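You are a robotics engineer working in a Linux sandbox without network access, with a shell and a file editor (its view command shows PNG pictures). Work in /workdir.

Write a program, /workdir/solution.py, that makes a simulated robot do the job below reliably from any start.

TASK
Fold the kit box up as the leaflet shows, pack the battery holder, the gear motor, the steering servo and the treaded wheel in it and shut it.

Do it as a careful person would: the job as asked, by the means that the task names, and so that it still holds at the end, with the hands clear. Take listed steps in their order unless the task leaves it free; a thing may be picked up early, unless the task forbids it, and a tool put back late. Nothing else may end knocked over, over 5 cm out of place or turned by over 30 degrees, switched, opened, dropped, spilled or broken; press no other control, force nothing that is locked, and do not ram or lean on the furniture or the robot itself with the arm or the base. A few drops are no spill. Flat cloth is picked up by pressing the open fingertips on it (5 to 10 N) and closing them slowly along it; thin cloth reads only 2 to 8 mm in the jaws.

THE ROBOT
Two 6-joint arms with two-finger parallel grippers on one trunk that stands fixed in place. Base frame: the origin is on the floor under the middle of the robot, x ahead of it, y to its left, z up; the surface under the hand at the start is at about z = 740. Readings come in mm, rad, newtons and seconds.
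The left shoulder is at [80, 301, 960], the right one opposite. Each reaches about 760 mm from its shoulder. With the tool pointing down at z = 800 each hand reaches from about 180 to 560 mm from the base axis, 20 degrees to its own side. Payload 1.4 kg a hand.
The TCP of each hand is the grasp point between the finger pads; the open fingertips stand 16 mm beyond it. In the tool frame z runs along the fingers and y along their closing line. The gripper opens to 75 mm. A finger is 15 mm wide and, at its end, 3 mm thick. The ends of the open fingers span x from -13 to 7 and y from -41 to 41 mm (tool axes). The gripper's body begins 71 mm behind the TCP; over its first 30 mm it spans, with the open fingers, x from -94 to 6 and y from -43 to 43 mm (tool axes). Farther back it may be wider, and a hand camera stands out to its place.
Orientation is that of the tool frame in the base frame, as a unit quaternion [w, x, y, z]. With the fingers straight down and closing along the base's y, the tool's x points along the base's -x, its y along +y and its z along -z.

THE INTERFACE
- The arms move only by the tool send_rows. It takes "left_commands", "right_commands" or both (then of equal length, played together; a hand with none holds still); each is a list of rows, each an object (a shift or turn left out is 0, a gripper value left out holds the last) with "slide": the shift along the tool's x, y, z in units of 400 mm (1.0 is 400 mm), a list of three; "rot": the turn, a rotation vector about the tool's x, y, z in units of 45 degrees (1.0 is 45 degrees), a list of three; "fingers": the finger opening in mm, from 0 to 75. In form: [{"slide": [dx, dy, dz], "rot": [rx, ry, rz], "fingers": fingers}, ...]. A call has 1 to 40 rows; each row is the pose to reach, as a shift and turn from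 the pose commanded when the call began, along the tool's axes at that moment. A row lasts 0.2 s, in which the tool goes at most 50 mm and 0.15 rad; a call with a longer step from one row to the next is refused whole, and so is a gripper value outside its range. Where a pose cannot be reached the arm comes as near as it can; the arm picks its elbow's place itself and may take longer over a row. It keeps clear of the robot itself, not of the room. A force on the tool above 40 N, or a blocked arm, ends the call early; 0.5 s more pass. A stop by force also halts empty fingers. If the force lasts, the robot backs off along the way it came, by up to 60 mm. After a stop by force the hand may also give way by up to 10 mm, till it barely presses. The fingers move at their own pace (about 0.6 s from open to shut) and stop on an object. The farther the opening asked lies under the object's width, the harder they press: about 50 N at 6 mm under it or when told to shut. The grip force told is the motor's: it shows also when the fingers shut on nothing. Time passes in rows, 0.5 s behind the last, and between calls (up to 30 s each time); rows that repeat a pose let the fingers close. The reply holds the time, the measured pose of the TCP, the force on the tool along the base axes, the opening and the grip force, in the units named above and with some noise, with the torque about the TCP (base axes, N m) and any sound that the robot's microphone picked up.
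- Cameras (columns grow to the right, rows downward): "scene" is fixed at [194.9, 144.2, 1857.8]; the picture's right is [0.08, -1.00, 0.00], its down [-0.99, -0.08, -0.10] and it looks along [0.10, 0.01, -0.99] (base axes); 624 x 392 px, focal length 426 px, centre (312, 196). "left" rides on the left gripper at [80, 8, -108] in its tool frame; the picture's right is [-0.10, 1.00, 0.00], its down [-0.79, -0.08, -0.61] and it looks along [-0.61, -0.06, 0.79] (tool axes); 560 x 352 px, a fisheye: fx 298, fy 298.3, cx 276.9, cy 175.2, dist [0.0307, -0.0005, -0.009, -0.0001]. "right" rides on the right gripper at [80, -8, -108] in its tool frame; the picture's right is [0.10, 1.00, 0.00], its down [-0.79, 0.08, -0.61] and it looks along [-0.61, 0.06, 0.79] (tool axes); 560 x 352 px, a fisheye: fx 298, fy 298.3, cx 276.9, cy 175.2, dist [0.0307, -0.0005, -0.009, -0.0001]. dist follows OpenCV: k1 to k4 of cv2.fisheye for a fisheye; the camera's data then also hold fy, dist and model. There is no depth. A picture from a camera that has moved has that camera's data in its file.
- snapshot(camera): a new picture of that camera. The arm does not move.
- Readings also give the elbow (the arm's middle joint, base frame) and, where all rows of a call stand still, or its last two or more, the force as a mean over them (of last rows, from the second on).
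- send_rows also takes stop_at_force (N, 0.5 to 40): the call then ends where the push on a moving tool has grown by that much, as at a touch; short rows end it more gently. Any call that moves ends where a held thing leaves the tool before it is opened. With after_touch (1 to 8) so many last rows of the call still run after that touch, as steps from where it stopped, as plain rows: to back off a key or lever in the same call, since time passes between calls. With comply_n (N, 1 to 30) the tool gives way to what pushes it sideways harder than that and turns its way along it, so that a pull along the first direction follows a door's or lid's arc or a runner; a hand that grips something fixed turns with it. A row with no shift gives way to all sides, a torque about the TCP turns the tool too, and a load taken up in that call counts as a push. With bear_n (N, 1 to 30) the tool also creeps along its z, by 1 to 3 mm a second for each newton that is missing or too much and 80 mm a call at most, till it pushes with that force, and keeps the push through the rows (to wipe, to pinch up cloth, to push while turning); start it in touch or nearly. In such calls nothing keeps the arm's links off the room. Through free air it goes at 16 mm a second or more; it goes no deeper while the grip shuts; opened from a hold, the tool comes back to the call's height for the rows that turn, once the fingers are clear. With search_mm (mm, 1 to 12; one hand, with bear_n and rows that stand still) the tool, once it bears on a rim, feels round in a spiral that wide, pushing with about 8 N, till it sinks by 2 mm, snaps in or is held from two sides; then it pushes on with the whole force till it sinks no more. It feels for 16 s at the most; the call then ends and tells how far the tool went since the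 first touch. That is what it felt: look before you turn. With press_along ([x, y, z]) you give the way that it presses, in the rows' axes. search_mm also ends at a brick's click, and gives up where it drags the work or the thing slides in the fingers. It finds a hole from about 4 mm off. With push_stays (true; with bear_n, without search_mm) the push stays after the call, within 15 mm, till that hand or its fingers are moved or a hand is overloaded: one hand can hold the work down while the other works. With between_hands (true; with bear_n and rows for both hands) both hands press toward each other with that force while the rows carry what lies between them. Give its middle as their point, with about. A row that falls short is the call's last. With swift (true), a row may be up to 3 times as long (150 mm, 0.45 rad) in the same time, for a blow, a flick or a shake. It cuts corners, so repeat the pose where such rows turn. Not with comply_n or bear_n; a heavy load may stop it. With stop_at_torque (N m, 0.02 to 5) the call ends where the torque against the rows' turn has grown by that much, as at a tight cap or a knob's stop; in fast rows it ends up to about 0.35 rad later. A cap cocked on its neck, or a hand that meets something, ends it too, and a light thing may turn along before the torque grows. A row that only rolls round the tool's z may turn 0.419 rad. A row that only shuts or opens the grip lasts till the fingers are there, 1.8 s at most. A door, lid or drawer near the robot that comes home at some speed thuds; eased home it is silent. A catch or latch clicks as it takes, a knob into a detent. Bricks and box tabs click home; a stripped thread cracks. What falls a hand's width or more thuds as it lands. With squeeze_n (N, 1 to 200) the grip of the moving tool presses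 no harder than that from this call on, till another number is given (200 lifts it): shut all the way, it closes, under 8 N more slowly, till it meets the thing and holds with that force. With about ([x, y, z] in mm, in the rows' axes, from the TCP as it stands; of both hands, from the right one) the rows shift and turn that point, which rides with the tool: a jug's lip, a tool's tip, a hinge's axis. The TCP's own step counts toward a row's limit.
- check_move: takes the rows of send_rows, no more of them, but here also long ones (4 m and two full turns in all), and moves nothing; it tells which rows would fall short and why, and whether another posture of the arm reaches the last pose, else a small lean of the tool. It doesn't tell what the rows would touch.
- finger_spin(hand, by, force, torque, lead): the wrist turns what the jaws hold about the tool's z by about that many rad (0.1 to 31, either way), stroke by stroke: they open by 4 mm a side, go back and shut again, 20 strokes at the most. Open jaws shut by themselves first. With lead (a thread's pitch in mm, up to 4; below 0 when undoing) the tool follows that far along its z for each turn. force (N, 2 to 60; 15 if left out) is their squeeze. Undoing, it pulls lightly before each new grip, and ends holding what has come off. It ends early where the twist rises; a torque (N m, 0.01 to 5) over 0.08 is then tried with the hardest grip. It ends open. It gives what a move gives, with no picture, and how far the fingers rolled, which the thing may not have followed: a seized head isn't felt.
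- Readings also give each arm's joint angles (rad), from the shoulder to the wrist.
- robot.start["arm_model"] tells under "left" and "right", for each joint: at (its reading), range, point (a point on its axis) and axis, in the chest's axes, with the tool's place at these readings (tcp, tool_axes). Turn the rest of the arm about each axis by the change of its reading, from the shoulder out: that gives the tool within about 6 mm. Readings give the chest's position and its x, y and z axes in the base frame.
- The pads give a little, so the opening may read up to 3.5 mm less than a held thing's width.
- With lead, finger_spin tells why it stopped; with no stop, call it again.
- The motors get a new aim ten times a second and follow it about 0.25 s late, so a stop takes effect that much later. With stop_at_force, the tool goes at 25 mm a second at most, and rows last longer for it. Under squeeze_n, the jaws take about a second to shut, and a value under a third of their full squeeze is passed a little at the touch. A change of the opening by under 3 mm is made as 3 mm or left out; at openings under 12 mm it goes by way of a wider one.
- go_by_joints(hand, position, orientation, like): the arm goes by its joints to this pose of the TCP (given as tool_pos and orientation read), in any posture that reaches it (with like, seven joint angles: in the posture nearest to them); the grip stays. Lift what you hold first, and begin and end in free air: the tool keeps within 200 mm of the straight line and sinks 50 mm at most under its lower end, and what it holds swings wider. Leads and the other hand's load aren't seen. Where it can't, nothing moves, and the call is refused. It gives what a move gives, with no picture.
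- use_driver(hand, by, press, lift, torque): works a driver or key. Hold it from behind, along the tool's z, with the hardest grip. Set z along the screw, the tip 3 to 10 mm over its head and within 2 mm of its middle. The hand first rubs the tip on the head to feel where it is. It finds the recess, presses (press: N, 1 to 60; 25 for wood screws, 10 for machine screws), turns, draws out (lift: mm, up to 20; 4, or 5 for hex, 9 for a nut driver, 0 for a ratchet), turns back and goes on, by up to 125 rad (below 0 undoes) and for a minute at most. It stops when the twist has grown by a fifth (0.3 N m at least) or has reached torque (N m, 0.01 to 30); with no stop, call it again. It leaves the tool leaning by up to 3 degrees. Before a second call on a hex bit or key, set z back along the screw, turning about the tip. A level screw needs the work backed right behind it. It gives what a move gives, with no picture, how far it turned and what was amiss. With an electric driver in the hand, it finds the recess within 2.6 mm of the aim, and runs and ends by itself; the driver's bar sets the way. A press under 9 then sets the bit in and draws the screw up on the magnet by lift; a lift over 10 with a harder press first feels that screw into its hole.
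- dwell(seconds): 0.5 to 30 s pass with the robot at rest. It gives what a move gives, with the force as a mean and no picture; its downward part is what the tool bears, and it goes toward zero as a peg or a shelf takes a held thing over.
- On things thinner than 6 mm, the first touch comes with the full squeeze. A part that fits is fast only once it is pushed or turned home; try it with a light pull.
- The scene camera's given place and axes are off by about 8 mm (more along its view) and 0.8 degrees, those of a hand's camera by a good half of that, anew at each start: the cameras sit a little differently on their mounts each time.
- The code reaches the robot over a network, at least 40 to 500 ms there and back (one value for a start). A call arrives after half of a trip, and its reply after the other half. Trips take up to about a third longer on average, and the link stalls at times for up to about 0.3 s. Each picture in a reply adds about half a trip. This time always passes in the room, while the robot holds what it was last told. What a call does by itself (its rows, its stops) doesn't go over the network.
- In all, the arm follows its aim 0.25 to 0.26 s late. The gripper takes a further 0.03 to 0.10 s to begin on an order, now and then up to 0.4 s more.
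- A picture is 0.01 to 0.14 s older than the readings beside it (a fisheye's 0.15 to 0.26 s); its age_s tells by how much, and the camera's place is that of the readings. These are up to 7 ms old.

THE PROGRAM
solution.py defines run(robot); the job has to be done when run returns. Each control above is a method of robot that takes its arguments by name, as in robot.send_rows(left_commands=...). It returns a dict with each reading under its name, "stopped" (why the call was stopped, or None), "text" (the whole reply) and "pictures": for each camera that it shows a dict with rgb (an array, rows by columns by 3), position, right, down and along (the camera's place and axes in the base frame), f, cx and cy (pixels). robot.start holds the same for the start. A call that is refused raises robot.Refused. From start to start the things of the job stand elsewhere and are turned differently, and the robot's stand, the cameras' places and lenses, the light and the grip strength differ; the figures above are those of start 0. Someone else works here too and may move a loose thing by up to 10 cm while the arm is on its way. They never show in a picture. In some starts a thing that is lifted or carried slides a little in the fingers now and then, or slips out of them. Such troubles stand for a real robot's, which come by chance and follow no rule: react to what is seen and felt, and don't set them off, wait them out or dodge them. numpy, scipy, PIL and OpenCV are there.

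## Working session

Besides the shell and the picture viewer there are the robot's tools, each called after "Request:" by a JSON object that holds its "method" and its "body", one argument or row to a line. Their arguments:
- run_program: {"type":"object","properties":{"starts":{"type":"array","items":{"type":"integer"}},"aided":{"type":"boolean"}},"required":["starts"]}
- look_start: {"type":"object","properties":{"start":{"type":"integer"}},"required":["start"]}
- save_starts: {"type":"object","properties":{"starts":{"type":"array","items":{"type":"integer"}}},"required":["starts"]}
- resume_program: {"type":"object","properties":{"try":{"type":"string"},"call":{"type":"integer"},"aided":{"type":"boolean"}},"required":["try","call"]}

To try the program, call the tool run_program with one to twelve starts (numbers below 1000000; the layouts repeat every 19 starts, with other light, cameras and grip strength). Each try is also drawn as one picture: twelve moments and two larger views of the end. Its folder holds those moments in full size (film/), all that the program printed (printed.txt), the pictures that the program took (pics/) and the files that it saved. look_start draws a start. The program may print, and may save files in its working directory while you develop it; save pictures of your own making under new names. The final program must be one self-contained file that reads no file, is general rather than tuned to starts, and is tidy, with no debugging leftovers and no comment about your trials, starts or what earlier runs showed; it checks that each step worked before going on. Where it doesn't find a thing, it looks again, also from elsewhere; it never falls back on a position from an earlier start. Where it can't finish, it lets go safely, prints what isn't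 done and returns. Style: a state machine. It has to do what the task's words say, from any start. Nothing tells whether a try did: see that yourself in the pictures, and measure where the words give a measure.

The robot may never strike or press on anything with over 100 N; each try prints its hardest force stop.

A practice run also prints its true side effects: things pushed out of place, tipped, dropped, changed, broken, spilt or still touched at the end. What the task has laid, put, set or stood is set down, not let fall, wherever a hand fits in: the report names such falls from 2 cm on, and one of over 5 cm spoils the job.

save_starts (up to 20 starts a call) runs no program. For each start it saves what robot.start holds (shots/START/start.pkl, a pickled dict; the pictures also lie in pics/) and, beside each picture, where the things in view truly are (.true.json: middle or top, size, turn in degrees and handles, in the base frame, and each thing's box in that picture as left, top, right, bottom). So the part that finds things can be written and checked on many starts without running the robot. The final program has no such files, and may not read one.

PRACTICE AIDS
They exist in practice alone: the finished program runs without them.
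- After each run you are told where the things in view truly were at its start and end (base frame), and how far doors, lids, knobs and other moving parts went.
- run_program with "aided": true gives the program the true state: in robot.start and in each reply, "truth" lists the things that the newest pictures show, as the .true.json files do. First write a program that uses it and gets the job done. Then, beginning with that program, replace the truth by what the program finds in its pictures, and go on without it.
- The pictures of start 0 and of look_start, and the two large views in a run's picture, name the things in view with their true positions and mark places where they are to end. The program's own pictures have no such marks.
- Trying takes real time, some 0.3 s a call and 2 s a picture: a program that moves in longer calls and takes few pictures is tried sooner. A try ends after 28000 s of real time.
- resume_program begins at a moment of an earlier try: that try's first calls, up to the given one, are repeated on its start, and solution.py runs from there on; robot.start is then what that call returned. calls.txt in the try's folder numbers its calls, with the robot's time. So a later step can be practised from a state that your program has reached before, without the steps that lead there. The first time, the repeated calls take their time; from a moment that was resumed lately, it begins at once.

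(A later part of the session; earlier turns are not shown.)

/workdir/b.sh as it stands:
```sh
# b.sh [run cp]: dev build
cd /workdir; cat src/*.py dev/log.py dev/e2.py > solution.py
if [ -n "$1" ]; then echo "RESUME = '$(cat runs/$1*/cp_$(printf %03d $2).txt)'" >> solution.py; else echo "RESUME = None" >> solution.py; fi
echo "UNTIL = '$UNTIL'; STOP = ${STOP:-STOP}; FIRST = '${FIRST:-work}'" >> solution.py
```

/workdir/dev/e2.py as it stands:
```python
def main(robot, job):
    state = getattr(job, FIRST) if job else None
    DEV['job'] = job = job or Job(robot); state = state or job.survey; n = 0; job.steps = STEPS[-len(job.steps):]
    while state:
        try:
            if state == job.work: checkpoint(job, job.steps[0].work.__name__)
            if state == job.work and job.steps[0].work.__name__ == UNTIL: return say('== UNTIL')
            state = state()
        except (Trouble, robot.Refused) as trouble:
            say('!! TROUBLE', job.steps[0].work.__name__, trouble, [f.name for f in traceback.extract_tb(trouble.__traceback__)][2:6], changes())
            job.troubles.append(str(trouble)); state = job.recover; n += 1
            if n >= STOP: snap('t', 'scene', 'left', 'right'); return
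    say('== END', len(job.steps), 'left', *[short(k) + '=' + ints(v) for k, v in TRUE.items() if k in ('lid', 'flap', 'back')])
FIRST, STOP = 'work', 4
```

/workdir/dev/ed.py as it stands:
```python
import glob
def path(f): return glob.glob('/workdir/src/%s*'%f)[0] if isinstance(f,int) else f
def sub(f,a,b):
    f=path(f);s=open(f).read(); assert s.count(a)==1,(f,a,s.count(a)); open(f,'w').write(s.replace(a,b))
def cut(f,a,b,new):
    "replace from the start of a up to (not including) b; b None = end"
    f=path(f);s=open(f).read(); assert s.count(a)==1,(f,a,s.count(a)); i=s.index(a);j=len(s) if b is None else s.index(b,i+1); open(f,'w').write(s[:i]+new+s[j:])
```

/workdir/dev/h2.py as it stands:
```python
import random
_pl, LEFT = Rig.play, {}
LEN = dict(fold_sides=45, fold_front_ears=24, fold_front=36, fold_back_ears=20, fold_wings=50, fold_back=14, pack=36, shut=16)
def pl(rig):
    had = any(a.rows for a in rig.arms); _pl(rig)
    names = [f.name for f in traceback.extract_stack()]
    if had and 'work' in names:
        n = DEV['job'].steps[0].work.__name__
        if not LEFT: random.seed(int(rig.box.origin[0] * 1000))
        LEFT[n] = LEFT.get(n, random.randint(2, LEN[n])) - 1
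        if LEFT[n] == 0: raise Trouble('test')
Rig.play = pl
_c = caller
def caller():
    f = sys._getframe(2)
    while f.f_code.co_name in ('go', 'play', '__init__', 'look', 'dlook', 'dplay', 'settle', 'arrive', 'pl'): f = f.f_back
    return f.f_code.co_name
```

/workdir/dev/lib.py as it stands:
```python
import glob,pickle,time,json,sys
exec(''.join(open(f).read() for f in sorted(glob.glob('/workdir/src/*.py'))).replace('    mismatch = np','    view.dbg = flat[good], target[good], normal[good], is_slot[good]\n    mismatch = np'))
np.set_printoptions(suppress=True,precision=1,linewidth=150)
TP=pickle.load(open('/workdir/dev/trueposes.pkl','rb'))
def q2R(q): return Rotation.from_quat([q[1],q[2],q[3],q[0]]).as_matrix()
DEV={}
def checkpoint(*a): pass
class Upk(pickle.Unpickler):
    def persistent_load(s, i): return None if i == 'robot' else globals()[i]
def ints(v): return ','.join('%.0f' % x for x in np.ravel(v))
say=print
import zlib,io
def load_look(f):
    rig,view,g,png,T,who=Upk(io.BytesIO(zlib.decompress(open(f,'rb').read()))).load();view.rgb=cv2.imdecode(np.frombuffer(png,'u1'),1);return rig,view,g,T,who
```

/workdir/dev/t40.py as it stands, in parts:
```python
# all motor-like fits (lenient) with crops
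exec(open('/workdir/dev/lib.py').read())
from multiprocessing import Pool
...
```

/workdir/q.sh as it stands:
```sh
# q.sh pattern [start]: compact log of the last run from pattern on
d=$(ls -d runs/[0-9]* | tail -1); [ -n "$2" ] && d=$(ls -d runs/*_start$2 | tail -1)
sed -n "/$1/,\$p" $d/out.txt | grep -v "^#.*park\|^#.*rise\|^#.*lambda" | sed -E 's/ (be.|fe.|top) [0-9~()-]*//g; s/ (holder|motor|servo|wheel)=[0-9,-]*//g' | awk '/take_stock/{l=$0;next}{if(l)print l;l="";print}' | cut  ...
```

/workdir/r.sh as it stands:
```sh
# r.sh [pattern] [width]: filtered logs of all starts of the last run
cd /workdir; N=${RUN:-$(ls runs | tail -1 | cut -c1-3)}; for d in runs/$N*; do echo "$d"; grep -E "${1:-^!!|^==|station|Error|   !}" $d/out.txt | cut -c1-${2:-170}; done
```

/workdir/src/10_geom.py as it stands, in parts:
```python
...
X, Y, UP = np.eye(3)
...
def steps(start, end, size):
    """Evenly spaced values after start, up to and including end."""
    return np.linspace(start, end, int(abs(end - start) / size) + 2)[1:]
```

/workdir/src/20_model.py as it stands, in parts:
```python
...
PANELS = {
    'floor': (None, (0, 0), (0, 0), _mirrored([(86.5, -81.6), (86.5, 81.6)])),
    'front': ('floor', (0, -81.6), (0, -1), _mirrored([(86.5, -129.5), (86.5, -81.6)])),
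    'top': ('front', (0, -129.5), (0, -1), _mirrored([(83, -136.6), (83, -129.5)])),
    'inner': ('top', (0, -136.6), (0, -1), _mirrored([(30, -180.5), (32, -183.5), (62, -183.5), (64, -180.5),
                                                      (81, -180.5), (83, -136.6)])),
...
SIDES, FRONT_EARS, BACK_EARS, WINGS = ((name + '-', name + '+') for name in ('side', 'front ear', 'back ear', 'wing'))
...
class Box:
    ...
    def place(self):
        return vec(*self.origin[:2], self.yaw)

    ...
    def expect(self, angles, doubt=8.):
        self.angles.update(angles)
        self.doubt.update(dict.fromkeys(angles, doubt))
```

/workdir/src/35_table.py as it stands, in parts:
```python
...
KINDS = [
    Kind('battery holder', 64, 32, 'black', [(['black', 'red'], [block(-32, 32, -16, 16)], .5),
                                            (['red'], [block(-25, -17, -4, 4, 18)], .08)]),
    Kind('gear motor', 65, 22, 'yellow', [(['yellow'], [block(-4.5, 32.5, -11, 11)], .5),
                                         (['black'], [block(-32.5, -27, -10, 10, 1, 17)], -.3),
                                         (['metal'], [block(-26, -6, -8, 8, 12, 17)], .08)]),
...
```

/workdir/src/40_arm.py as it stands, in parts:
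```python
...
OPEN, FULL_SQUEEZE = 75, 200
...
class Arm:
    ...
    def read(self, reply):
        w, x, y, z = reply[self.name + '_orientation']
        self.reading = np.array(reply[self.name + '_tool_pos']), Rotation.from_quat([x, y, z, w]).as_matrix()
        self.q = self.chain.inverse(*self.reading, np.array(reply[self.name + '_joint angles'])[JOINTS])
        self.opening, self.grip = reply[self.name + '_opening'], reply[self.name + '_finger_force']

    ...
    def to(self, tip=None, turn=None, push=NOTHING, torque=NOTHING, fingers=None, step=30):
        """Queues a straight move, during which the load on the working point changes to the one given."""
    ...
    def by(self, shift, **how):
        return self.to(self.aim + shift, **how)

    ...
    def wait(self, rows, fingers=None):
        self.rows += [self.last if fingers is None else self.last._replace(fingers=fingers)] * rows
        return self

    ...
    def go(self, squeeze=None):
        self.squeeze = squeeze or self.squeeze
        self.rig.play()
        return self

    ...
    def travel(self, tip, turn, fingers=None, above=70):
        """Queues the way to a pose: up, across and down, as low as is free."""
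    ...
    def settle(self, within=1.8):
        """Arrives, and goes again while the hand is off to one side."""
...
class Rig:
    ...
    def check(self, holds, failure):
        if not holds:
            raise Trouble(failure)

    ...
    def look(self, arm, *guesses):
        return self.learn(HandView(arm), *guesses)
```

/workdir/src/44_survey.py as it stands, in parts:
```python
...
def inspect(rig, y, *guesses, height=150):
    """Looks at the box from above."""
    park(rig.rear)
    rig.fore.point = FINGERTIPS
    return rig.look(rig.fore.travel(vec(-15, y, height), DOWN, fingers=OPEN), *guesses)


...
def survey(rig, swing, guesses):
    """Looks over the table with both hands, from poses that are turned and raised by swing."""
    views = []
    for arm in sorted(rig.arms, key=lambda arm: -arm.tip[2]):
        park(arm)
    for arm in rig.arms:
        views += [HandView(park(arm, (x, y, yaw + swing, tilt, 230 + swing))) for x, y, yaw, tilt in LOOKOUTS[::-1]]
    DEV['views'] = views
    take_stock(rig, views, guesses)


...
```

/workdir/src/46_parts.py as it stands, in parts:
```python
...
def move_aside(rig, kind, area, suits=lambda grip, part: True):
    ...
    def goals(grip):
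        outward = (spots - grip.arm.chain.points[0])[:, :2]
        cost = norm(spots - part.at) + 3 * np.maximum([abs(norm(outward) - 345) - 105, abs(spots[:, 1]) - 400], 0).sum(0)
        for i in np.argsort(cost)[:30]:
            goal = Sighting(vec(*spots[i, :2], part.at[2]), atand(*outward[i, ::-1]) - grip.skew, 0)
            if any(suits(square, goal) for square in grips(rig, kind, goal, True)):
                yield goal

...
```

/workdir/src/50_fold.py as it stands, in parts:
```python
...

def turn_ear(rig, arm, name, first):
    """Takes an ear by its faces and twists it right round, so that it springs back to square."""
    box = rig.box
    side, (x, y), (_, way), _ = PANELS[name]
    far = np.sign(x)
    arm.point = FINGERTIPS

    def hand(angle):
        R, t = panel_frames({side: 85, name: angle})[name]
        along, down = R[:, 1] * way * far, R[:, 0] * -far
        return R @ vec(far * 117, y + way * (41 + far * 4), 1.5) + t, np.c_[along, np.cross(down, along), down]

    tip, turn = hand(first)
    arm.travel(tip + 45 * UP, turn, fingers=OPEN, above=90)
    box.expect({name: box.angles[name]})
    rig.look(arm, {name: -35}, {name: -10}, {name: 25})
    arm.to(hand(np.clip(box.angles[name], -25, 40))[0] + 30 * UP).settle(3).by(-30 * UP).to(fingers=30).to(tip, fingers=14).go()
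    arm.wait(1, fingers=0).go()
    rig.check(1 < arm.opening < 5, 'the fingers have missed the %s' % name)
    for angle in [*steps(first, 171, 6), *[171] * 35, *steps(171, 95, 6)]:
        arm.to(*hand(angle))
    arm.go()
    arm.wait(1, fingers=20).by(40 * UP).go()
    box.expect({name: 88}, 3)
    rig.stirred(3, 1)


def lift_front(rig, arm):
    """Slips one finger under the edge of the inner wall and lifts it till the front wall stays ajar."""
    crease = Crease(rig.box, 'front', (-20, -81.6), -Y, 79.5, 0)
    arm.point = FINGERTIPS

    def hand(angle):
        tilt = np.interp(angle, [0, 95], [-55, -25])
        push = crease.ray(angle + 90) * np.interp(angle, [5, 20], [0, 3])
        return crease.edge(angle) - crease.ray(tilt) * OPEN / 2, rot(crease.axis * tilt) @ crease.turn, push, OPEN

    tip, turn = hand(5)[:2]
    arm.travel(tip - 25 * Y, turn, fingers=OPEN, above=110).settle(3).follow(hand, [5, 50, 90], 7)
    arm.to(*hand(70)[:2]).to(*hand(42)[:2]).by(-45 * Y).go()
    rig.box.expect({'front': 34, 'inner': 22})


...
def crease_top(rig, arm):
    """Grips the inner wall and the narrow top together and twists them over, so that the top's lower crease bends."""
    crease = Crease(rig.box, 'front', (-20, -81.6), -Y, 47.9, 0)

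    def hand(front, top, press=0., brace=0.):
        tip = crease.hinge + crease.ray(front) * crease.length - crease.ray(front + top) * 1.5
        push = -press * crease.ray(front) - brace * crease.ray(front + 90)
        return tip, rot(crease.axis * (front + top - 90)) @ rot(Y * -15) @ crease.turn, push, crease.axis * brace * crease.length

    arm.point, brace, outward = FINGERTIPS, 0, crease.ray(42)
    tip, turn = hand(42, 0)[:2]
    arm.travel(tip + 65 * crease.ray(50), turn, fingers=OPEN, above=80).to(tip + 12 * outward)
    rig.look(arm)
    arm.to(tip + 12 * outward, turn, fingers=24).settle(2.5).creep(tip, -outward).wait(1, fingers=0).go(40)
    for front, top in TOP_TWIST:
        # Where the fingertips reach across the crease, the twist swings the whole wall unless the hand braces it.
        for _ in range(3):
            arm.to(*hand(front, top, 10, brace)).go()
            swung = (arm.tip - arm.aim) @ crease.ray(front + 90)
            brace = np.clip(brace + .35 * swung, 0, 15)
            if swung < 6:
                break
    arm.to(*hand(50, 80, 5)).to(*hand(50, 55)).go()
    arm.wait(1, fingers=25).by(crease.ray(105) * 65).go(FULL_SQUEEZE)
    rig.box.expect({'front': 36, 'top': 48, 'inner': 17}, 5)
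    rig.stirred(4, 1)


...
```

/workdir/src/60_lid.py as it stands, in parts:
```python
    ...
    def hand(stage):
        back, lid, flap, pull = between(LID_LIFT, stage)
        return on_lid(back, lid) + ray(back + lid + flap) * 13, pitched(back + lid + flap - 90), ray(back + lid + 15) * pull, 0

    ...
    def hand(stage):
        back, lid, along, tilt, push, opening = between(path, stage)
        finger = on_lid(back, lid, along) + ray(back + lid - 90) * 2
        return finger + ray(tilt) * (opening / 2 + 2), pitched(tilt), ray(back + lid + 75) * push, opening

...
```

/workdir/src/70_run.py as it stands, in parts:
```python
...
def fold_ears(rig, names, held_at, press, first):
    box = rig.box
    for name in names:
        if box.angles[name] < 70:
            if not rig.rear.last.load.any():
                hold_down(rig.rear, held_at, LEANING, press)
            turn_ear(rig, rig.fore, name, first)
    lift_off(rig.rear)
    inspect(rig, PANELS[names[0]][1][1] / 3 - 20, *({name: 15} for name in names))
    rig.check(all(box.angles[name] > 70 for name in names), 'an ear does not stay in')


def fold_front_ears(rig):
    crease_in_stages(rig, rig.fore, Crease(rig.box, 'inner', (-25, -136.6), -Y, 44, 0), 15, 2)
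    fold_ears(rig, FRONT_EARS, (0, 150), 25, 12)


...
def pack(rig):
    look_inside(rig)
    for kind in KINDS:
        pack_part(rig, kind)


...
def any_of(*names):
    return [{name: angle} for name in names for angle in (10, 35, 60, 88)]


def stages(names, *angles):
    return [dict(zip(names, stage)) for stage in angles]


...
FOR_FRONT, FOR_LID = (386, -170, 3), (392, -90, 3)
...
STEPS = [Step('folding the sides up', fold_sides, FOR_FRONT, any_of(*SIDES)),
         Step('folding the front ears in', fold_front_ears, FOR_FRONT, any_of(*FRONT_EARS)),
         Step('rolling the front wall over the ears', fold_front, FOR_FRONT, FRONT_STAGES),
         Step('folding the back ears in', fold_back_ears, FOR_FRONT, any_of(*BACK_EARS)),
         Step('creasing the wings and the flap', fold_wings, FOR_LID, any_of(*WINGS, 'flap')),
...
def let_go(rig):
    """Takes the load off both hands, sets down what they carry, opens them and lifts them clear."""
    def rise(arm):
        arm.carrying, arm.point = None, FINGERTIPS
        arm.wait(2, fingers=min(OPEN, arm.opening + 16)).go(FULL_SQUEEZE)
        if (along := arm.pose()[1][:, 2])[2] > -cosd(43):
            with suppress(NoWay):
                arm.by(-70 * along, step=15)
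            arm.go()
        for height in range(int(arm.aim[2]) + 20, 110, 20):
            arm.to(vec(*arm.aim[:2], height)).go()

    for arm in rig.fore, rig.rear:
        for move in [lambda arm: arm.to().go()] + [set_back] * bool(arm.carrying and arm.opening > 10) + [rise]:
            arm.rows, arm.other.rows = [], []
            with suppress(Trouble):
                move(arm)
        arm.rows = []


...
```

```bash
cd /workdir; sh r.sh "^!!|Error|== END" 150 | sed "s/!! TROUBLE //; s/'//g; s/\] .*//" | uniq -c | cut -c6-
```

```text
 1 runs/109_start58
 1 fold_sides test [fold_sides, crease_in_stages, look, __init__
 1 fold_front_ears test [fold_front_ears, crease_in_stages, bend, go
 1 fold_front test [fold_front, held_at, crease_top, go
 1 fold_back_ears test [fold_back_ears, fold_ears, turn_ear, settle
 6 fold_back_ears the fingers have missed the back ear- [fold_back_ears, fold_ears, turn_ear, check
 1 == END 5 left back=-0 lid=0 flap=1
 1 runs/109_start79
 1 fold_sides the gear motor is not where it was [bring_to_station, lay_aside, move_aside, move_part
 1 fold_sides test [fold_sides, crease_in_stages, look, __init__
 1 fold_front_ears test [fold_front_ears, crease_in_stages, bend, go
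 1 fold_front the box does not look as it should [fold_front, held_at, roll_front, look
 1 fold_front test [fold_front, held_at, hold_down, go
 1 fold_front the box does not look as it should [fold_front, held_at, crease_top, look
 2 fold_front the tabs do not click home [fold_front, held_at, seat_tabs, check
 1 fold_front a move was cut short [fold_front, held_at, roll_front, go
 1 fold_back_ears test [fold_back_ears, fold_ears, turn_ear, go
 3 fold_back_ears the fingers have missed the back ear- [fold_back_ears, fold_ears, turn_ear, check
 1 runs/109_start84
 1 fold_sides test [fold_sides, crease_in_stages, bend, go
 1 fold_front_ears test [fold_front_ears, fold_ears, turn_ear, go
 1 fold_front test [fold_front, held_at, crease_top, go
 1 fold_back_ears test [fold_back_ears, fold_ears, turn_ear, go
 1 fold_wings test [fold_wings, crease_in_stages, bend, go
 1 fold_back test [fold_back, lift_lid, follow, go
 1 pack test [pack, pack_part, move_part, pick_up
 5 pack the steering servo cannot be moved to a better place [pack, pack_part, lay_aside
 1 pack a move was cut short [pack, pack_part, lay_aside, move_aside
 1 runs/109_start87
 1 fold_sides test [fold_sides, crease_in_stages, look, __init__
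 1 fold_front_ears test [fold_front_ears, fold_ears, turn_ear, go
 1 fold_front test [fold_front, held_at, crease_top, go
 1 fold_back_ears test [fold_back_ears, fold_ears, turn_ear, go
 6 fold_back_ears the fingers have missed the back ear- [fold_back_ears, fold_ears, turn_ear, check
 1 == END 5 left lid=0 flap=1 back=-0
 1 runs/109_start90
 1 fold_sides test [fold_sides, crease_in_stages, bend, go
 1 fold_sides a move was cut short [fold_sides, crease_in_stages, bend, go
 1 fold_front_ears test [fold_front_ears, fold_ears, hold_down, go
 1 fold_front test [fold_front, held_at, hold_down, go
 1 fold_back_ears test [fold_back_ears, fold_ears, turn_ear, go
 6 fold_back_ears the fingers have missed the back ear- [fold_back_ears, fold_ears, turn_ear, check
 1 == END 5 left back=-0 flap=1 lid=0
```

```bash
cd /workdir; for s in 87 90; do grep -B2 -A400 "TROUBLE fold_back_ears test" runs/109_start$s/out.txt | grep "^L\|^\*\|^!!" | sed -E 's/ (fe.|top|box) [0-9~()-]*//g; s/ d[-0-9,]* r[-0-9,]*//' | cut -c1-130 | head -14; done; sed -n '/^def fit_box/,$p' src/30_vision.py
```

```text
*346 r turn_ear -52,75,35 e-1,0,-1 r0,0,-0 F0,0,1 o2/51 back=-2 be-=93 box=392,-185,744,-1,0 lid=2
*347 r turn_ear -52,75,75 e2,1,2 r0,0,0 F-2,-1,1 o20 box=392,-185,742,-1,0
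!! TROUBLE fold_back_ears test ['fold_back_ears', 'fold_ears', 'turn_ear', 'go'] 
L375 l take_stock 357/0.99/-210 boxerr0,4,0 be- -0~2(93) be+ -32~2(-31)
L375 r take_stock 360/1.00/-232 boxerr-1,3,0 be- 0~2(93)
L375 r take_stock 343/1.00/-285 boxerr-1,3,0 be- 1~2(93)
L375 l take_stock 351/1.00/-282 boxerr-2,4,0 be- 1~2(93)
L375 r take_stock 228/1.00/-103 boxerr-2,4,0 be- 1~2(93)
L375 l take_stock 197/1.00/-125 boxerr-2,4,0 be- 1~2(93)
L375 r take_stock 161/0.98/-62 boxerr-2,4,0 be- 1~2(93)
L379 r turn_ear 122/1.00/-15 boxerr-2,4,0 be- 2~2(93)
!! TROUBLE fold_back_ears the fingers have missed the back ear- ['fold_back_ears', 'fold_ears', 'turn_ear', 'check'] 
*388 l <lambda> 0,265,3 e0,0,3 r0,0,-0 F2,-1,-3 o75 back=-1
L412 l take_stock 373/1.00/-304 boxerr-4,4,0 be- 1~2(93) be+ -32~12(-31)
*384 r turn_ear 74,120,33 e0,3,-3 r1,0,-0 F3,1,0 o2/54 be+=20
*387 r turn_ear 45,74,36 e6,1,-3 r1,-1,-0 F4,2,1 o2/54 back=-3 be+=92 box=399,-170,743,7,1 flap=2
!! TROUBLE fold_back_ears test ['fold_back_ears', 'fold_ears', 'turn_ear', 'go'] 
*389 r rise 45,74,36 e0,-1,-3 r0,0,-0 F1,0,1 o18 back=-1
L417 l take_stock 346/0.99/-206 boxerr2,-9,-1 be- 88~12(94) be+ 9~12(92)
L417 r take_stock 329/1.00/-267 boxerr-1,-9,-1 be- 88~12(94) be+ 90~2(92)
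L417 r take_stock 323/0.98/-229 boxerr-1,-10,-1 be- 1~2(94)
L417 l take_stock 352/0.99/-285 boxerr-1,-9,-1 be- 1~2(94)
L417 r take_stock 229/1.00/-120 boxerr-1,-9,-1 be- 1~2(94)
L417 r take_stock 179/0.99/-28 boxerr-1,-10,-1 be- 1~2(94)
L417 l take_stock 200/1.00/-86 boxerr-1,-9,-1 be- 1~2(94)
L423 r turn_ear 114/1.00/-44 boxerr-1,-9,-1 be- 1~2(94)
!! TROUBLE fold_back_ears the fingers have missed the back ear- ['fold_back_ears', 'fold_ears', 'turn_ear', 'check'] 
L458 l take_stock 406/1.00/-341 boxerr-4,-9,-1 be- 2~2(94) be+ 91~12(92)
def fit_box(view, angles, doubt, pivot, prior, reach, first_move):
    """Moves the camera (in the box frame) and the doubted creases till the model's outline lies on the card's.

    A move is a shift and a turn about the pivot; prior is its covariance; reach is how many pixels to search.
    """
    angles, free = dict(angles), list(doubt)
    p0, R0, a0 = view.p, view.R, np.array([angles[n] for n in free])
    stiffness = np.linalg.inv(block_diag(prior, *[d * d for d in doubt.values()]))
    x = np.r_[first_move, np.zeros(len(free))]

    def place(x):
        Q = rot(x[3:6])
        view.p, view.R = pivot + Q @ (p0 - pivot) + x[:3], Q @ R0
        angles.update(zip(free, a0 + x[6:]))

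    def misfit(x):
        place(x)
        return ((view.project(folded(angles, flat, owner)) - target) * normal).sum(1)

    for width in [w for w in (40, 32, 24, 16, 10, 8, 6, 4, 3) if w <= reach]:
        flat, owner, normal, is_slot, mask = view.outline(angles, width <= 10)
        if len(flat) < 15:
            return Fit(p0, R0, x[:6], prior, angles, doubt, 0, 0., np.inf)
        uv = view.project(folded(angles, flat, owner))
        offsets = np.arange(-width, width + .1, .5)
        line = uv[:, None] + normal[:, None] * offsets[:, None]
        gap = normal[:, None] * (1 + width / 12)
        drop = np.where(is_slot[:, None], *[sample(image, line - gap) - sample(image, line + gap)
                                            for image in (view.solid, view.card)]) * (1 - sample(view.hidden, line))
        best = (drop - np.abs(offsets) * .2 / width).argmax(1)
        near = np.maximum(drop - .15, 1e-6) * (np.abs(offsets - offsets[best, None]) <= 2)
        target = uv + normal * ((near * offsets).sum(1) / near.sum(1) + EDGE_BIAS)[:, None]
        found = drop.max(1) > .3
        e = misfit(x)
        J = np.array([(misfit(x + d * .05) - e) / .05 for d in np.eye(len(x))]).T
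        dx = np.zeros(len(x))
        for scale in (1, .5, .3, .2, .2):
            w = found / (1 + ((e + J @ dx) / (width * scale)) ** 2) / max(1.5, width * scale) ** 2
            spread = np.linalg.inv(J.T * w @ J + stiffness)
            dx = -spread @ (J.T * w @ e + stiffness @ x)
        x = x + dx
    good = found & (np.abs(misfit(x)) < 1.5)
    mismatch = np.count_nonzero(((view.card > .5) != mask) & (view.hidden == 0))
    doubt = dict(zip(free, np.maximum(np.sqrt(np.diag(spread))[6:], 2)))
    return Fit(view.p, view.R, x[:6], spread[:6, :6], angles, doubt, int(good.sum()), good.mean(), mismatch / 40 - good.sum())


def find_fingertip(grey, guess):
    """Pixel of the apex of the dark finger that points up near the guess."""
    k = 4
    corner = np.maximum(guess.round().astype(int) - 40, 0)
    patch = cv2.resize(grey[corner[1]:corner[1] + 100, corner[0]:corner[0] + 80], None, fx=k, fy=k,
                       interpolation=cv2.INTER_CUBIC)
    level = (np.median(patch[:25 * k]) + np.percentile(patch[-10 * k:], 15)) / 2
    for _ in range(2):
        labels = cv2.connectedComponents((patch < level).astype('u1'))[1]
        rows, cols = np.nonzero(labels == np.bincount(labels[-1], minlength=2)[1:].argmax() + 1)
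        if not len(rows) or not 5 * k <= rows.min() < 90 * k:
            return None
        top = rows.min()
        mid = cols[rows < top + 2 * k].mean()
        level = (np.median(patch[top - 5 * k:top - 2 * k, int(mid)]) + patch[top + 5 * k, int(mid)]) / 2
    return corner + np.array([mid + .5, top]) / k - .5


def fit_mount(view, opening):
    """Shift (mm) and turn (degrees) of a hand camera, given in the tool frame, that put the fingertips right."""
    tips = np.array([[6.5, s * (opening / 2 + 1.3), 15] for s in (-1, 1)])
    grey = cv2.GaussianBlur(view.rgb.astype('f4').mean(2), (0, 0), .6)
    seen = [find_fingertip(grey, uv) for uv in view.project(tips)]
    if any(uv is None for uv in seen):
        return None
    p0, R0 = view.p, view.R

    def misfit(x):
        view.p, view.R = p0 + x[:3], rot(x[3:]) @ R0
        return np.r_[(view.project(tips) - seen).ravel() / .4, x[:3] / 4, x[3:] / .4]

    result = least_squares(misfit, np.zeros(6))
    view.p, view.R = p0, R0
    return result.x if result.cost < 11 else None


def hand_bodies(opening):
    """Corners of the fingers and the gripper's body in the tool frame."""
    finger = [(7, 0, 16), (7, 3, 16), (-4, 0, 16), (-4, 3, 16), (-41, 0, -16), (-41, 11, -16), (-60, 0, -30),
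              (7, 0, -58), (7, 24, -58), (-60, 26, -58), (-60, 0, -58)]
    body = [(x, y, z) for x, z in ((-96, -38), (6, -66), (6, -100), (-96, -100)) for y in (-60, 60)]
    return [np.array([(x, s * (y + opening / 2), z) for x, y, z in finger]) for s in (-1, 1)] + [np.array(body)]
```

```bash
cd /workdir; python3 - <<'E'
exec(open('dev/ed.py').read())
cut(50,'''    tip, turn = hand(first)
''','''    arm.wait(1, fingers=20).by(40 * UP).go()''','''    is_out = box.angles[name] < EAR_HALF_IN - 12
    first = first if is_out else EAR_HALF_IN
    tip, turn = hand(first)
    arm.travel(tip + 45 * UP, turn, fingers=OPEN, above=90)
    box.expect({name: box.angles[name]}, 8 if is_out else 1)
    rig.look(arm, *({name: angle} for angle in (-35, -10, 25) if is_out))
    seen = np.clip(box.angles[name], -25, 40) if is_out else first
    arm.to(hand(seen)[0] + 30 * UP).settle(3).by(-30 * UP).to(fingers=30).to(tip, fingers=14).go()
    arm.wait(1, fingers=0).go()
    # An ear that has gone in hardly shows against the card, so after a miss it is felt for in its other place.
    box.expect({name: EAR_HALF_IN if is_out or 1 < arm.opening < 5 else -20}, 1)
    rig.check(1 < arm.opening < 5, 'the fingers have missed the %s' % name)
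    for angle in [*steps(first, 171, 6), *[171] * 35, *steps(171, 95, 6)]:
        arm.to(*hand(angle))
    rig.check(arm.go().opening > 1, 'the %s has slipped out of the fingers' % name)
''')
sub(50,"def turn_ear(","EAR_HALF_IN = 62\n\n\ndef turn_ear(")
sub(70,"        if box.angles[name] < 70:\n","        if rig.box.angles[name] < EAR_HALF_IN + 12:\n")
sub(70,'''first):
    box = rig.box
''','''first):
''')
cut(70,"    inspect(rig, PANELS[names[0]]","\n\ndef fold_front_ears","    inspect(rig, PANELS[names[0]][1][1] / 3 - 20)\n")
sub(70,"any_of(*FRONT_EARS)","[]")
sub(70,"any_of(*BACK_EARS)","[]")
E
grep -h "turn_ear [-0-9]*,[-0-9]*,3[56] .*/" runs/10[1256]*/out.txt | grep -o " o[0-9]*/" | sort | uniq -c
sh q.sh "== CP.*fold_front " 79 | sed -n '1,/TROUBLE/p' | grep -v "hold_down\|lift_off\|pin" | head -40
```

```text
    122  o2/
== CP 247 fold_front sag 0,1,-1,-1,0,0 -1,2,-2,2,1,-2
#251 r lift_front -20,-164,37 e-1,-3,-1 r0,0,-0 F1,0,-1 o75 
#252 r follow -20,-105,85 e-1,6,4 r1,1,-1 F-3,2,2 o75 
#253 r follow -20,-105,85 e-1,6,4 r1,0,-0 F0,0,0 o75 
#254 r follow -20,-105,85 e-1,2,2 r1,0,-0 F1,0,-0 o75 
#255 r follow -20,-50,98 e2,-2,-4 r0,-1,0 F-2,0,-0 o75 
#256 r follow -20,-50,98 e-2,-1,-3 r0,1,0 F1,0,1 o75 
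#257 r lift_front -20,-159,79 e-1,-1,-0 r0,0,-0 F3,-2,-1 o75 
*261 r crease_top -20,-125,41 e4,-14,-5 r-3,-1,0 F0,1,-2 o75 box=371,-159,743,2,1 front=-3 inner=13 top=-3
*262 r crease_top -20,-125,41 e5,-6,-0 r-1,-1,0 F-1,1,-2 o75 inner=21
L264 r crease_top 140/0.71/34 d-2,-4,1 r0,0,-0 boxerr-4,-3,-0 inner 21~8(22) front 31~8(-2)
*265 r crease_top -20,-125,41 e0,0,-1 r0,0,0 F1,0,-0 o24 front=-0 inner=28 top=-0
#266 r creep -20,-119,35 e0,-1,-1 r0,0,0 F0,1,-1 o24 
#267 r creep -20,-117,33 e1,-1,-0 r0,0,0 F1,1,-1 o24 
#268 r creep -20,-116,32 e0,0,-0 r0,0,0 F0,1,-1 o24 
#269 r crease_top -20,-116,32 e-1,1,-1 r0,0,-0 F0,0,0 o0/30 
#270 r crease_top -20,-108,40 e-18,9,-12 r1,4,1 F-1,0,1 o0/29 
#271 r crease_top -20,-104,42 e-21,10,-12 r2,4,1 F-2,2,2 o0/29 
#272 r crease_top -20,-104,42 e-22,9,-14 r2,4,0 F1,0,0 o0/29 
#273 r crease_top -20,-104,42 e-15,14,-15 r4,3,0 F1,0,0 o0/29 
*274 r crease_top -20,-106,42 e-11,14,-18 r5,2,-1 F1,1,-1 o0/29 fe-=100
*275 r crease_top -20,-108,41 e-4,16,-22 r6,0,-1 F1,2,-2 o0/29 fe-=109 s-=92
*276 r crease_top -20,-110,40 e1,13,-17 r5,-1,-2 F1,1,-6 o0/29 box=371,-159,741,2,0
#277 r crease_top -20,-111,40 e4,10,-10 r3,-2,-1 F1,1,-12 o0/29 
*278 r crease_top -20,-113,37 e0,-1,-2 r0,0,0 F-2,-1,0 o0/29 fe-=98
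#279 r crease_top -20,-96,100 e-3,-2,-1 r0,1,-0 F0,0,2 o25 
#283 r roll_front -25,-104,43 e0,-1,1 r0,0,0 F0,0,-1 o75 
L284 r roll_front 89/0.48/582 d0,0,0 r0,0,0 boxerr-5,-2,-0 s- 87~2(91) inner 16~5(28) front 33~2(0)
!! TROUBLE fold_front the box does not look as it should ['fold_front', 'held_at', 'roll_front', 'look'] 
```

```bash
cd /workdir; sed -n '/== CP.*fold_front_ears/,/== CP.*fold_front /p' runs/109_start79/out.txt | grep "inner\|TROUBLE" | sed -E 's/ (fe.|be.|top|box) [0-9~()-]*//g; s/ d[-0-9,]* r[-0-9,]*//' | cut -c1-120 | head -14; echo; grep -h "^L.*crease_in_stages.*inner" runs/10[56]*/out.txt | grep -o "inner [0-9~()-]*" | tr '\n' ' '; echo; grep -n "station\|part steer\|servo=\|== CP" runs/109_start84/out.txt | sed -E 's/ sag.*//; s/e[-0-9,]* r[-0-9,]* F[-0-9,]*//' | cut -c1-120 | sed -n '1,4p;18,45p'; sed -n 1,45p src/50_fold.py
```

```text
*184 r bend -25,-134,22 e1,1,-0 r0,0,0 F0,6,-26 o56/8 inner=50 top=9
*188 r bend -25,-142,23 e1,-8,3 r-3,0,0 F-1,0,-15 o74 box=369,-157,742,2,0 inner=21 top=2
!! TROUBLE fold_front_ears test ['fold_front_ears', 'crease_in_stages', 'bend', 'go'] 
*219 r bend -25,-134,22 e1,5,-4 r1,0,-0 F1,4,-27 o48 inner=78 top=10
*220 r bend -25,-142,23 e2,-2,2 r-1,0,0 F0,-1,-17 o74 inner=39 top=2
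L223 r crease_in_stages 294/0.96/-258 boxerr-3,-7,-0 inner 41~2(39)

inner 26~2(24) inner 2~2(0) inner 25~2(20) inner 2~3(0) inner 27~2(23) inner 25~2(22) inner 25~2(19) inner 27~2(26) inner 25~2(23) inner 23~2(16) inner 24~2(18) inner 28~2(26) inner 27~2(22) inner 22~2(16) inner 27~2(24) inner 26~2(20) inner 25~2(20) inner 99~2(106) inner 99~2(106) inner 99~2(106) inner 99~2(106) inner 99~2(106) inner 99~2(106) inner 99~2(106) inner 99~2(106) inner 99~2(106) inner 99~2(106) inner 26~2(24) inner 22~2(18) inner 25~2(22) 
18:station 386,-170,3 4
30:== CP 27 fold_sides
62:station 376,-170,-0 4
63:== CP 58 fold_sides
360:== CP 349 fold_wings
454:station 399,-108,6 3
455:== CP 443 fold_wings
470:station 396,-110,7 2
471:== CP 458 fold_back
506:== CP 492 fold_back
520:== CP 505 pack
547:== CP 530 pack
609:== CP 589 pack
635:== CP 612 pack
660:== CP 635 pack
685:== CP 658 pack
710:== CP 681 pack
718:   part steering servo 571,207 moved 6,-7,0 2 65 left (270, 12)
721:   part steering servo 571,207 moved 0,0,0 2 66 left (270, 12)
724:*694 l pick_up 211,347,11  o53/26 servo=570,213,750,3,0
728:*697 l put_down 195,343,40  o0/42 servo=569,208,749,12,0
# ---------------------------------------------------------------- creasing

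LEANING = rot(X * -34) @ facing(-90)


class Crease:
    """A panel that hinges on card which lies on the table."""

    def __init__(self, box, name, at, out, length, yaw):
        self.box, self.name, self.length, self.turn = box, name, length, facing(yaw)
        self.hinge, self.out, self.axis = vec(*at, 1.5), out, np.cross(out, UP)

    @property
    def angle(self):
        return self.box.angles[self.name]

    def ray(self, angle):
        return self.out * cosd(angle) + UP * sind(angle)

    def edge(self, angle, radius=None):
        """A point of the panel's outer face."""
        return self.hinge + (radius or self.length) * self.ray(angle) + 1.5 * self.ray(angle - 90)


class Pinch:
    """Bends a panel with one hand: one finger stands on the card and holds it down, the other draws the edge in.

    The hand rolls over its standing finger so that the edge never has to slip on the other finger's pad.
    """

    def __init__(self, arm, crease, most_tilt):
        self.arm, self.crease, self.most_tilt = arm, crease, most_tilt
        self.start = max(crease.angle, 0)
        height = crease.edge(self.start)[2]
        self.depth = deepest = height - min(2, height / 3)
        for _ in range(4):
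            self.first_tilt = np.degrees(np.arcsin((height - self.depth - 3) / OPEN))
            reach = crease.ray(self.first_tilt) * (OPEN - 5)
            self.foot = (self.finger(self.start, self.first_tilt) - reach) * [1, 1, 0] + 3 * UP
            self.depth = min(deepest, max(10, crease.length - norm(self.foot - crease.hinge) * sind(most_tilt - 2)))

    def finger(self, angle, tilt):
        """Place of the drawing fingertip."""
        return self.crease.edge(angle) + self.crease.ray(max(tilt - 90, angle - 180)) * self.depth
```

```bash
cd /workdir; grep -A12 "== CP.*fold_front " runs/109_start87/out.txt | grep "lift_front\|follow" | head -6 | cut -c1-130; grep -B7 -A4 "== CP 247" runs/109_start79/out.txt | cut -c1-150; sed -n '470,520p' runs/109_start84/out.txt | grep "box=\|^!!" | sed -E 's/e[-0-9,]* r[-0-9,]* //' | cut -c1-120
```

```text
#267 r lift_front -20,-164,37 e-2,1,-1 r0,0,0 F1,0,-1 o74 
*268 r follow -20,-105,85 e-2,4,3 r2,1,-0 F-3,3,1 o75/1 front=38 inner=26 top=13
#269 r follow -20,-105,85 e-2,3,2 r1,0,-0 F0,2,1 o75/1 
*270 r follow -20,-50,98 e0,-1,-1 r0,0,-0 F-2,3,-0 o74/1 front=73
*271 r lift_front -20,-159,79 e0,2,-1 r0,0,-0 F3,-2,-1 o74 front=34 inner=19 top=7
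*323 r follow -25,-59,61 e-4,5,2 r1,1,-0 F0,4,0 o75 front=86
*242 r turn_ear 45,-74,36 e-4,2,-3 r0,1,-0 F2,-1,0 o2/55 fe+=95 s+=83
#243 r turn_ear 44,-74,76 e0,0,-3 r0,0,-0 F0,-1,1 o20 
*244 l lift_off -3,152,73 e-1,0,-1 r0,0,-0 F-1,0,2 o75 box=369,-160,742,2,0
#245 l park -106,490,230 e-1,0,-0 r0,0,-0 F0,0,-0 o75 
#246 r inspect -15,-46,150 e0,0,-3 r0,0,0 F-3,-1,-0 o75 
L247 r inspect 216/0.96/-110 d3,-1,-1 r0,0,-0 boxerr-3,-6,-0 fe- 88~3(96)
station 366,-166,2 2
== CP 247 fold_front sag 0,1,-1,-1,0,0 -1,2,-2,2,1,-2
#248 r park -121,-151,230 e-1,0,0 r0,0,0 F-1,0,-0 o75 
#249 l hold_down 0,25,14 e-1,-1,3 r0,0,-0 F0,1,-2 o75 
#250 l hold_down 0,25,3 e-8,2,-4 r1,1,-0 F1,-2,-23 o75 
#251 r lift_front -20,-164,37 e-1,-3,-1 r0,0,-0 F1,0,-1 o75 
!! TROUBLE fold_back test ['fold_back', 'lift_lid', 'follow', 'go'] 
*468 r rise 0,0,23 F2,0,1 o16 back=33 box=394,-125,752,7,7 flap=36 lid=6
*469 r rise 0,0,43 F1,0,1 o16 back=25 box=395,-135,759,7,12 flap=41 lid=3
*473 l <lambda> 0,205,173 F0,-1,-1 o2/53 box=400,-137,759,7,12
*474 l rise 0,205,173 F2,-1,0 o18 back=14 box=403,-160,741,7,0 flap=47
```

```bash
cd /workdir; cat src/45_place.py; grep -h -A1 "creep" runs/10[1256]*/out.txt | grep crease_top | grep -o " o[0-9]*/" | sort | uniq -c
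```

```text
# ---------------------------------------------------------------- placing the box

def hold_down(arm, at, turn, press, bias=NOTHING, fingers=OPEN):
    """Sets the open fingers on flat card and leaves them pressing on it."""
    arm.point = FINGERTIPS
    arm.travel(vec(*at, 14), turn, fingers).settle(4).touch_down(11).to(push=bias - press * UP).go()


def lift_off(arm):
    arm.to().by(70 * UP).go()


def drag(rig, goal):
    """Presses the shut fingers of both hands on flat card and slides the box toward a place (x, y, yaw).

    It goes only as far as the hands can in one stroke, and returns the place that it aimed at.
    """
    box = rig.box
    swing = (goal[2] - box.yaw) * box.mirror
    shift = box.from_world(vec(*goal[:2], box.origin[2])) + rot(UP * swing) @ MIDDLE - MIDDLE

    def way(spot, share):
        return rot(UP * swing * share) @ (vec(*spot, 3) - MIDDLE) + MIDDLE + shift * share

    def hold(arm, spots):
        for tilt, spot in product((0, 20, -15, 35), spots):
            outward = (way(spot, .5) - box.from_world(arm.chain.points[0])) * [1, 1, 0]
            turn = rot(np.cross(outward, UP) / norm(outward) * tilt) @ facing(0)
            if all(arm.reaches(way(spot, share) + UP * z, turn) for share, z in product((0, .5, 1.1), (-10, 75))):
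                return spot, turn

    rear, fore = rig.rear, rig.fore
    rear.point = fore.point = FINGERTIPS
    holds = {rear: hold(rear, product((0, 60, -60), (260, 200, 150))), fore: hold(fore, product((-30, -60, 10), (-35, 20)))}
    if not all(holds.values()):
        rig.check(norm(shift) + abs(swing) * 3.5 > 50, 'the hands cannot slide the box')
        return drag(rig, (box.place + goal) / 2)
    for arm, (spot, turn) in holds.items():
        arm.travel(way(spot, 0) + 70 * UP, turn, fingers=OPEN)
        rig.look(arm)
    for arm, (spot, turn) in holds.items():
        arm.wait(5, fingers=0).to(way(spot, 0) + 12 * UP).by(-12 * UP, step=6).to(push=-10 * UP)
    rig.play()
    for share in steps(0, 1, 14 / (norm(shift) + abs(swing) * 3.5)):
        for arm, (spot, turn) in holds.items():
            speed = (way(spot, share) - way(spot, share - .01)) * 100
            ahead = speed / max(norm(speed), 15)
            arm.to(way(spot, share) + 9 * ahead, push=4.3 * ahead - 10 * UP)
        for arm in holds:
            arm.wait(len(arm.other.rows) - len(arm.rows))
    for arm in holds:
        arm.wait(2).to(push=-8 * UP).to().by(70 * UP).wait(1, fingers=OPEN)
    rig.play()
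    box.origin[:2], box.yaw = goal[:2], goal[2]
    rig.stirred(12, 3)
    rig.look(fore)
    return goal


     11  o2/
     20  o3/
```

```bash
cd /workdir; export OMP_NUM_THREADS=1 OPENBLAS_NUM_THREADS=1; python3 - <<'E'
exec(open('dev/ed.py').read())
sub(46,'''        for i in np.argsort(cost)[:30]:
''','''        order = np.argsort(cost)
        for i in *order[:30], *order[30::6]:
''')
sub(70,"    for arm in rig.fore, rig.rear:\n","    for arm in sorted(rig.arms, key=lambda arm: -arm.tip[2]):\n")
sub(70,'''"""Takes the load off both hands, sets down''','''"""Takes the load off both hands, the higher one first, sets down''')
sub(70,"fold_front_ears, FOR_FRONT, [])","fold_front_ears, FOR_FRONT, stages(['inner'], [0], [22]))")
sub(50,"-Y, 79.5, 0)","-Y, np.interp(rig.box.angles['inner'], [28, 45], [79.5, 66]), 0)")
sub(50,'''.wait(1, fingers=0).go(40)
''','''.wait(1, fingers=0).go(40)
    rig.check(arm.opening > 1, 'the fingers have missed the top of the front wall')
''')
E
cat > dev/t43.py <<'E'
exec(open('/workdir/dev/lib.py').read())
import base64
job=Upk(io.BytesIO(zlib.decompress(base64.b64decode(open(sys.argv[1]).read())))).load()[0];rig=job.rig
def pick_up(rig,kind,grip): return True
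def put_down(rig,kind,grip,goal): print(kind.name,grip.arm.name,grip[1:],ints(goal.at),time.time()-t0);rig.parts[kind.name]=goal
def look_inside(rig): return [k.name for k in KINDS]
t0=time.time()
try: pack(rig)
except Trouble as e: print(e,time.time()-t0)
E
timeout 550 python3 dev/t43.py runs/109_start84/cp_589.txt
```

```text
steering servo left (15, 12) 312,160,740 34.33667469024658
steering servo right (180, 22) 373,-200,743 34.419485569000244
treaded wheel right (300, 12) 437,-132,743 34.47884202003479
```

```bash
cd /workdir; STOP=14 sh b.sh; cat dev/h2.py >> solution.py
```

```text
(no output)
```

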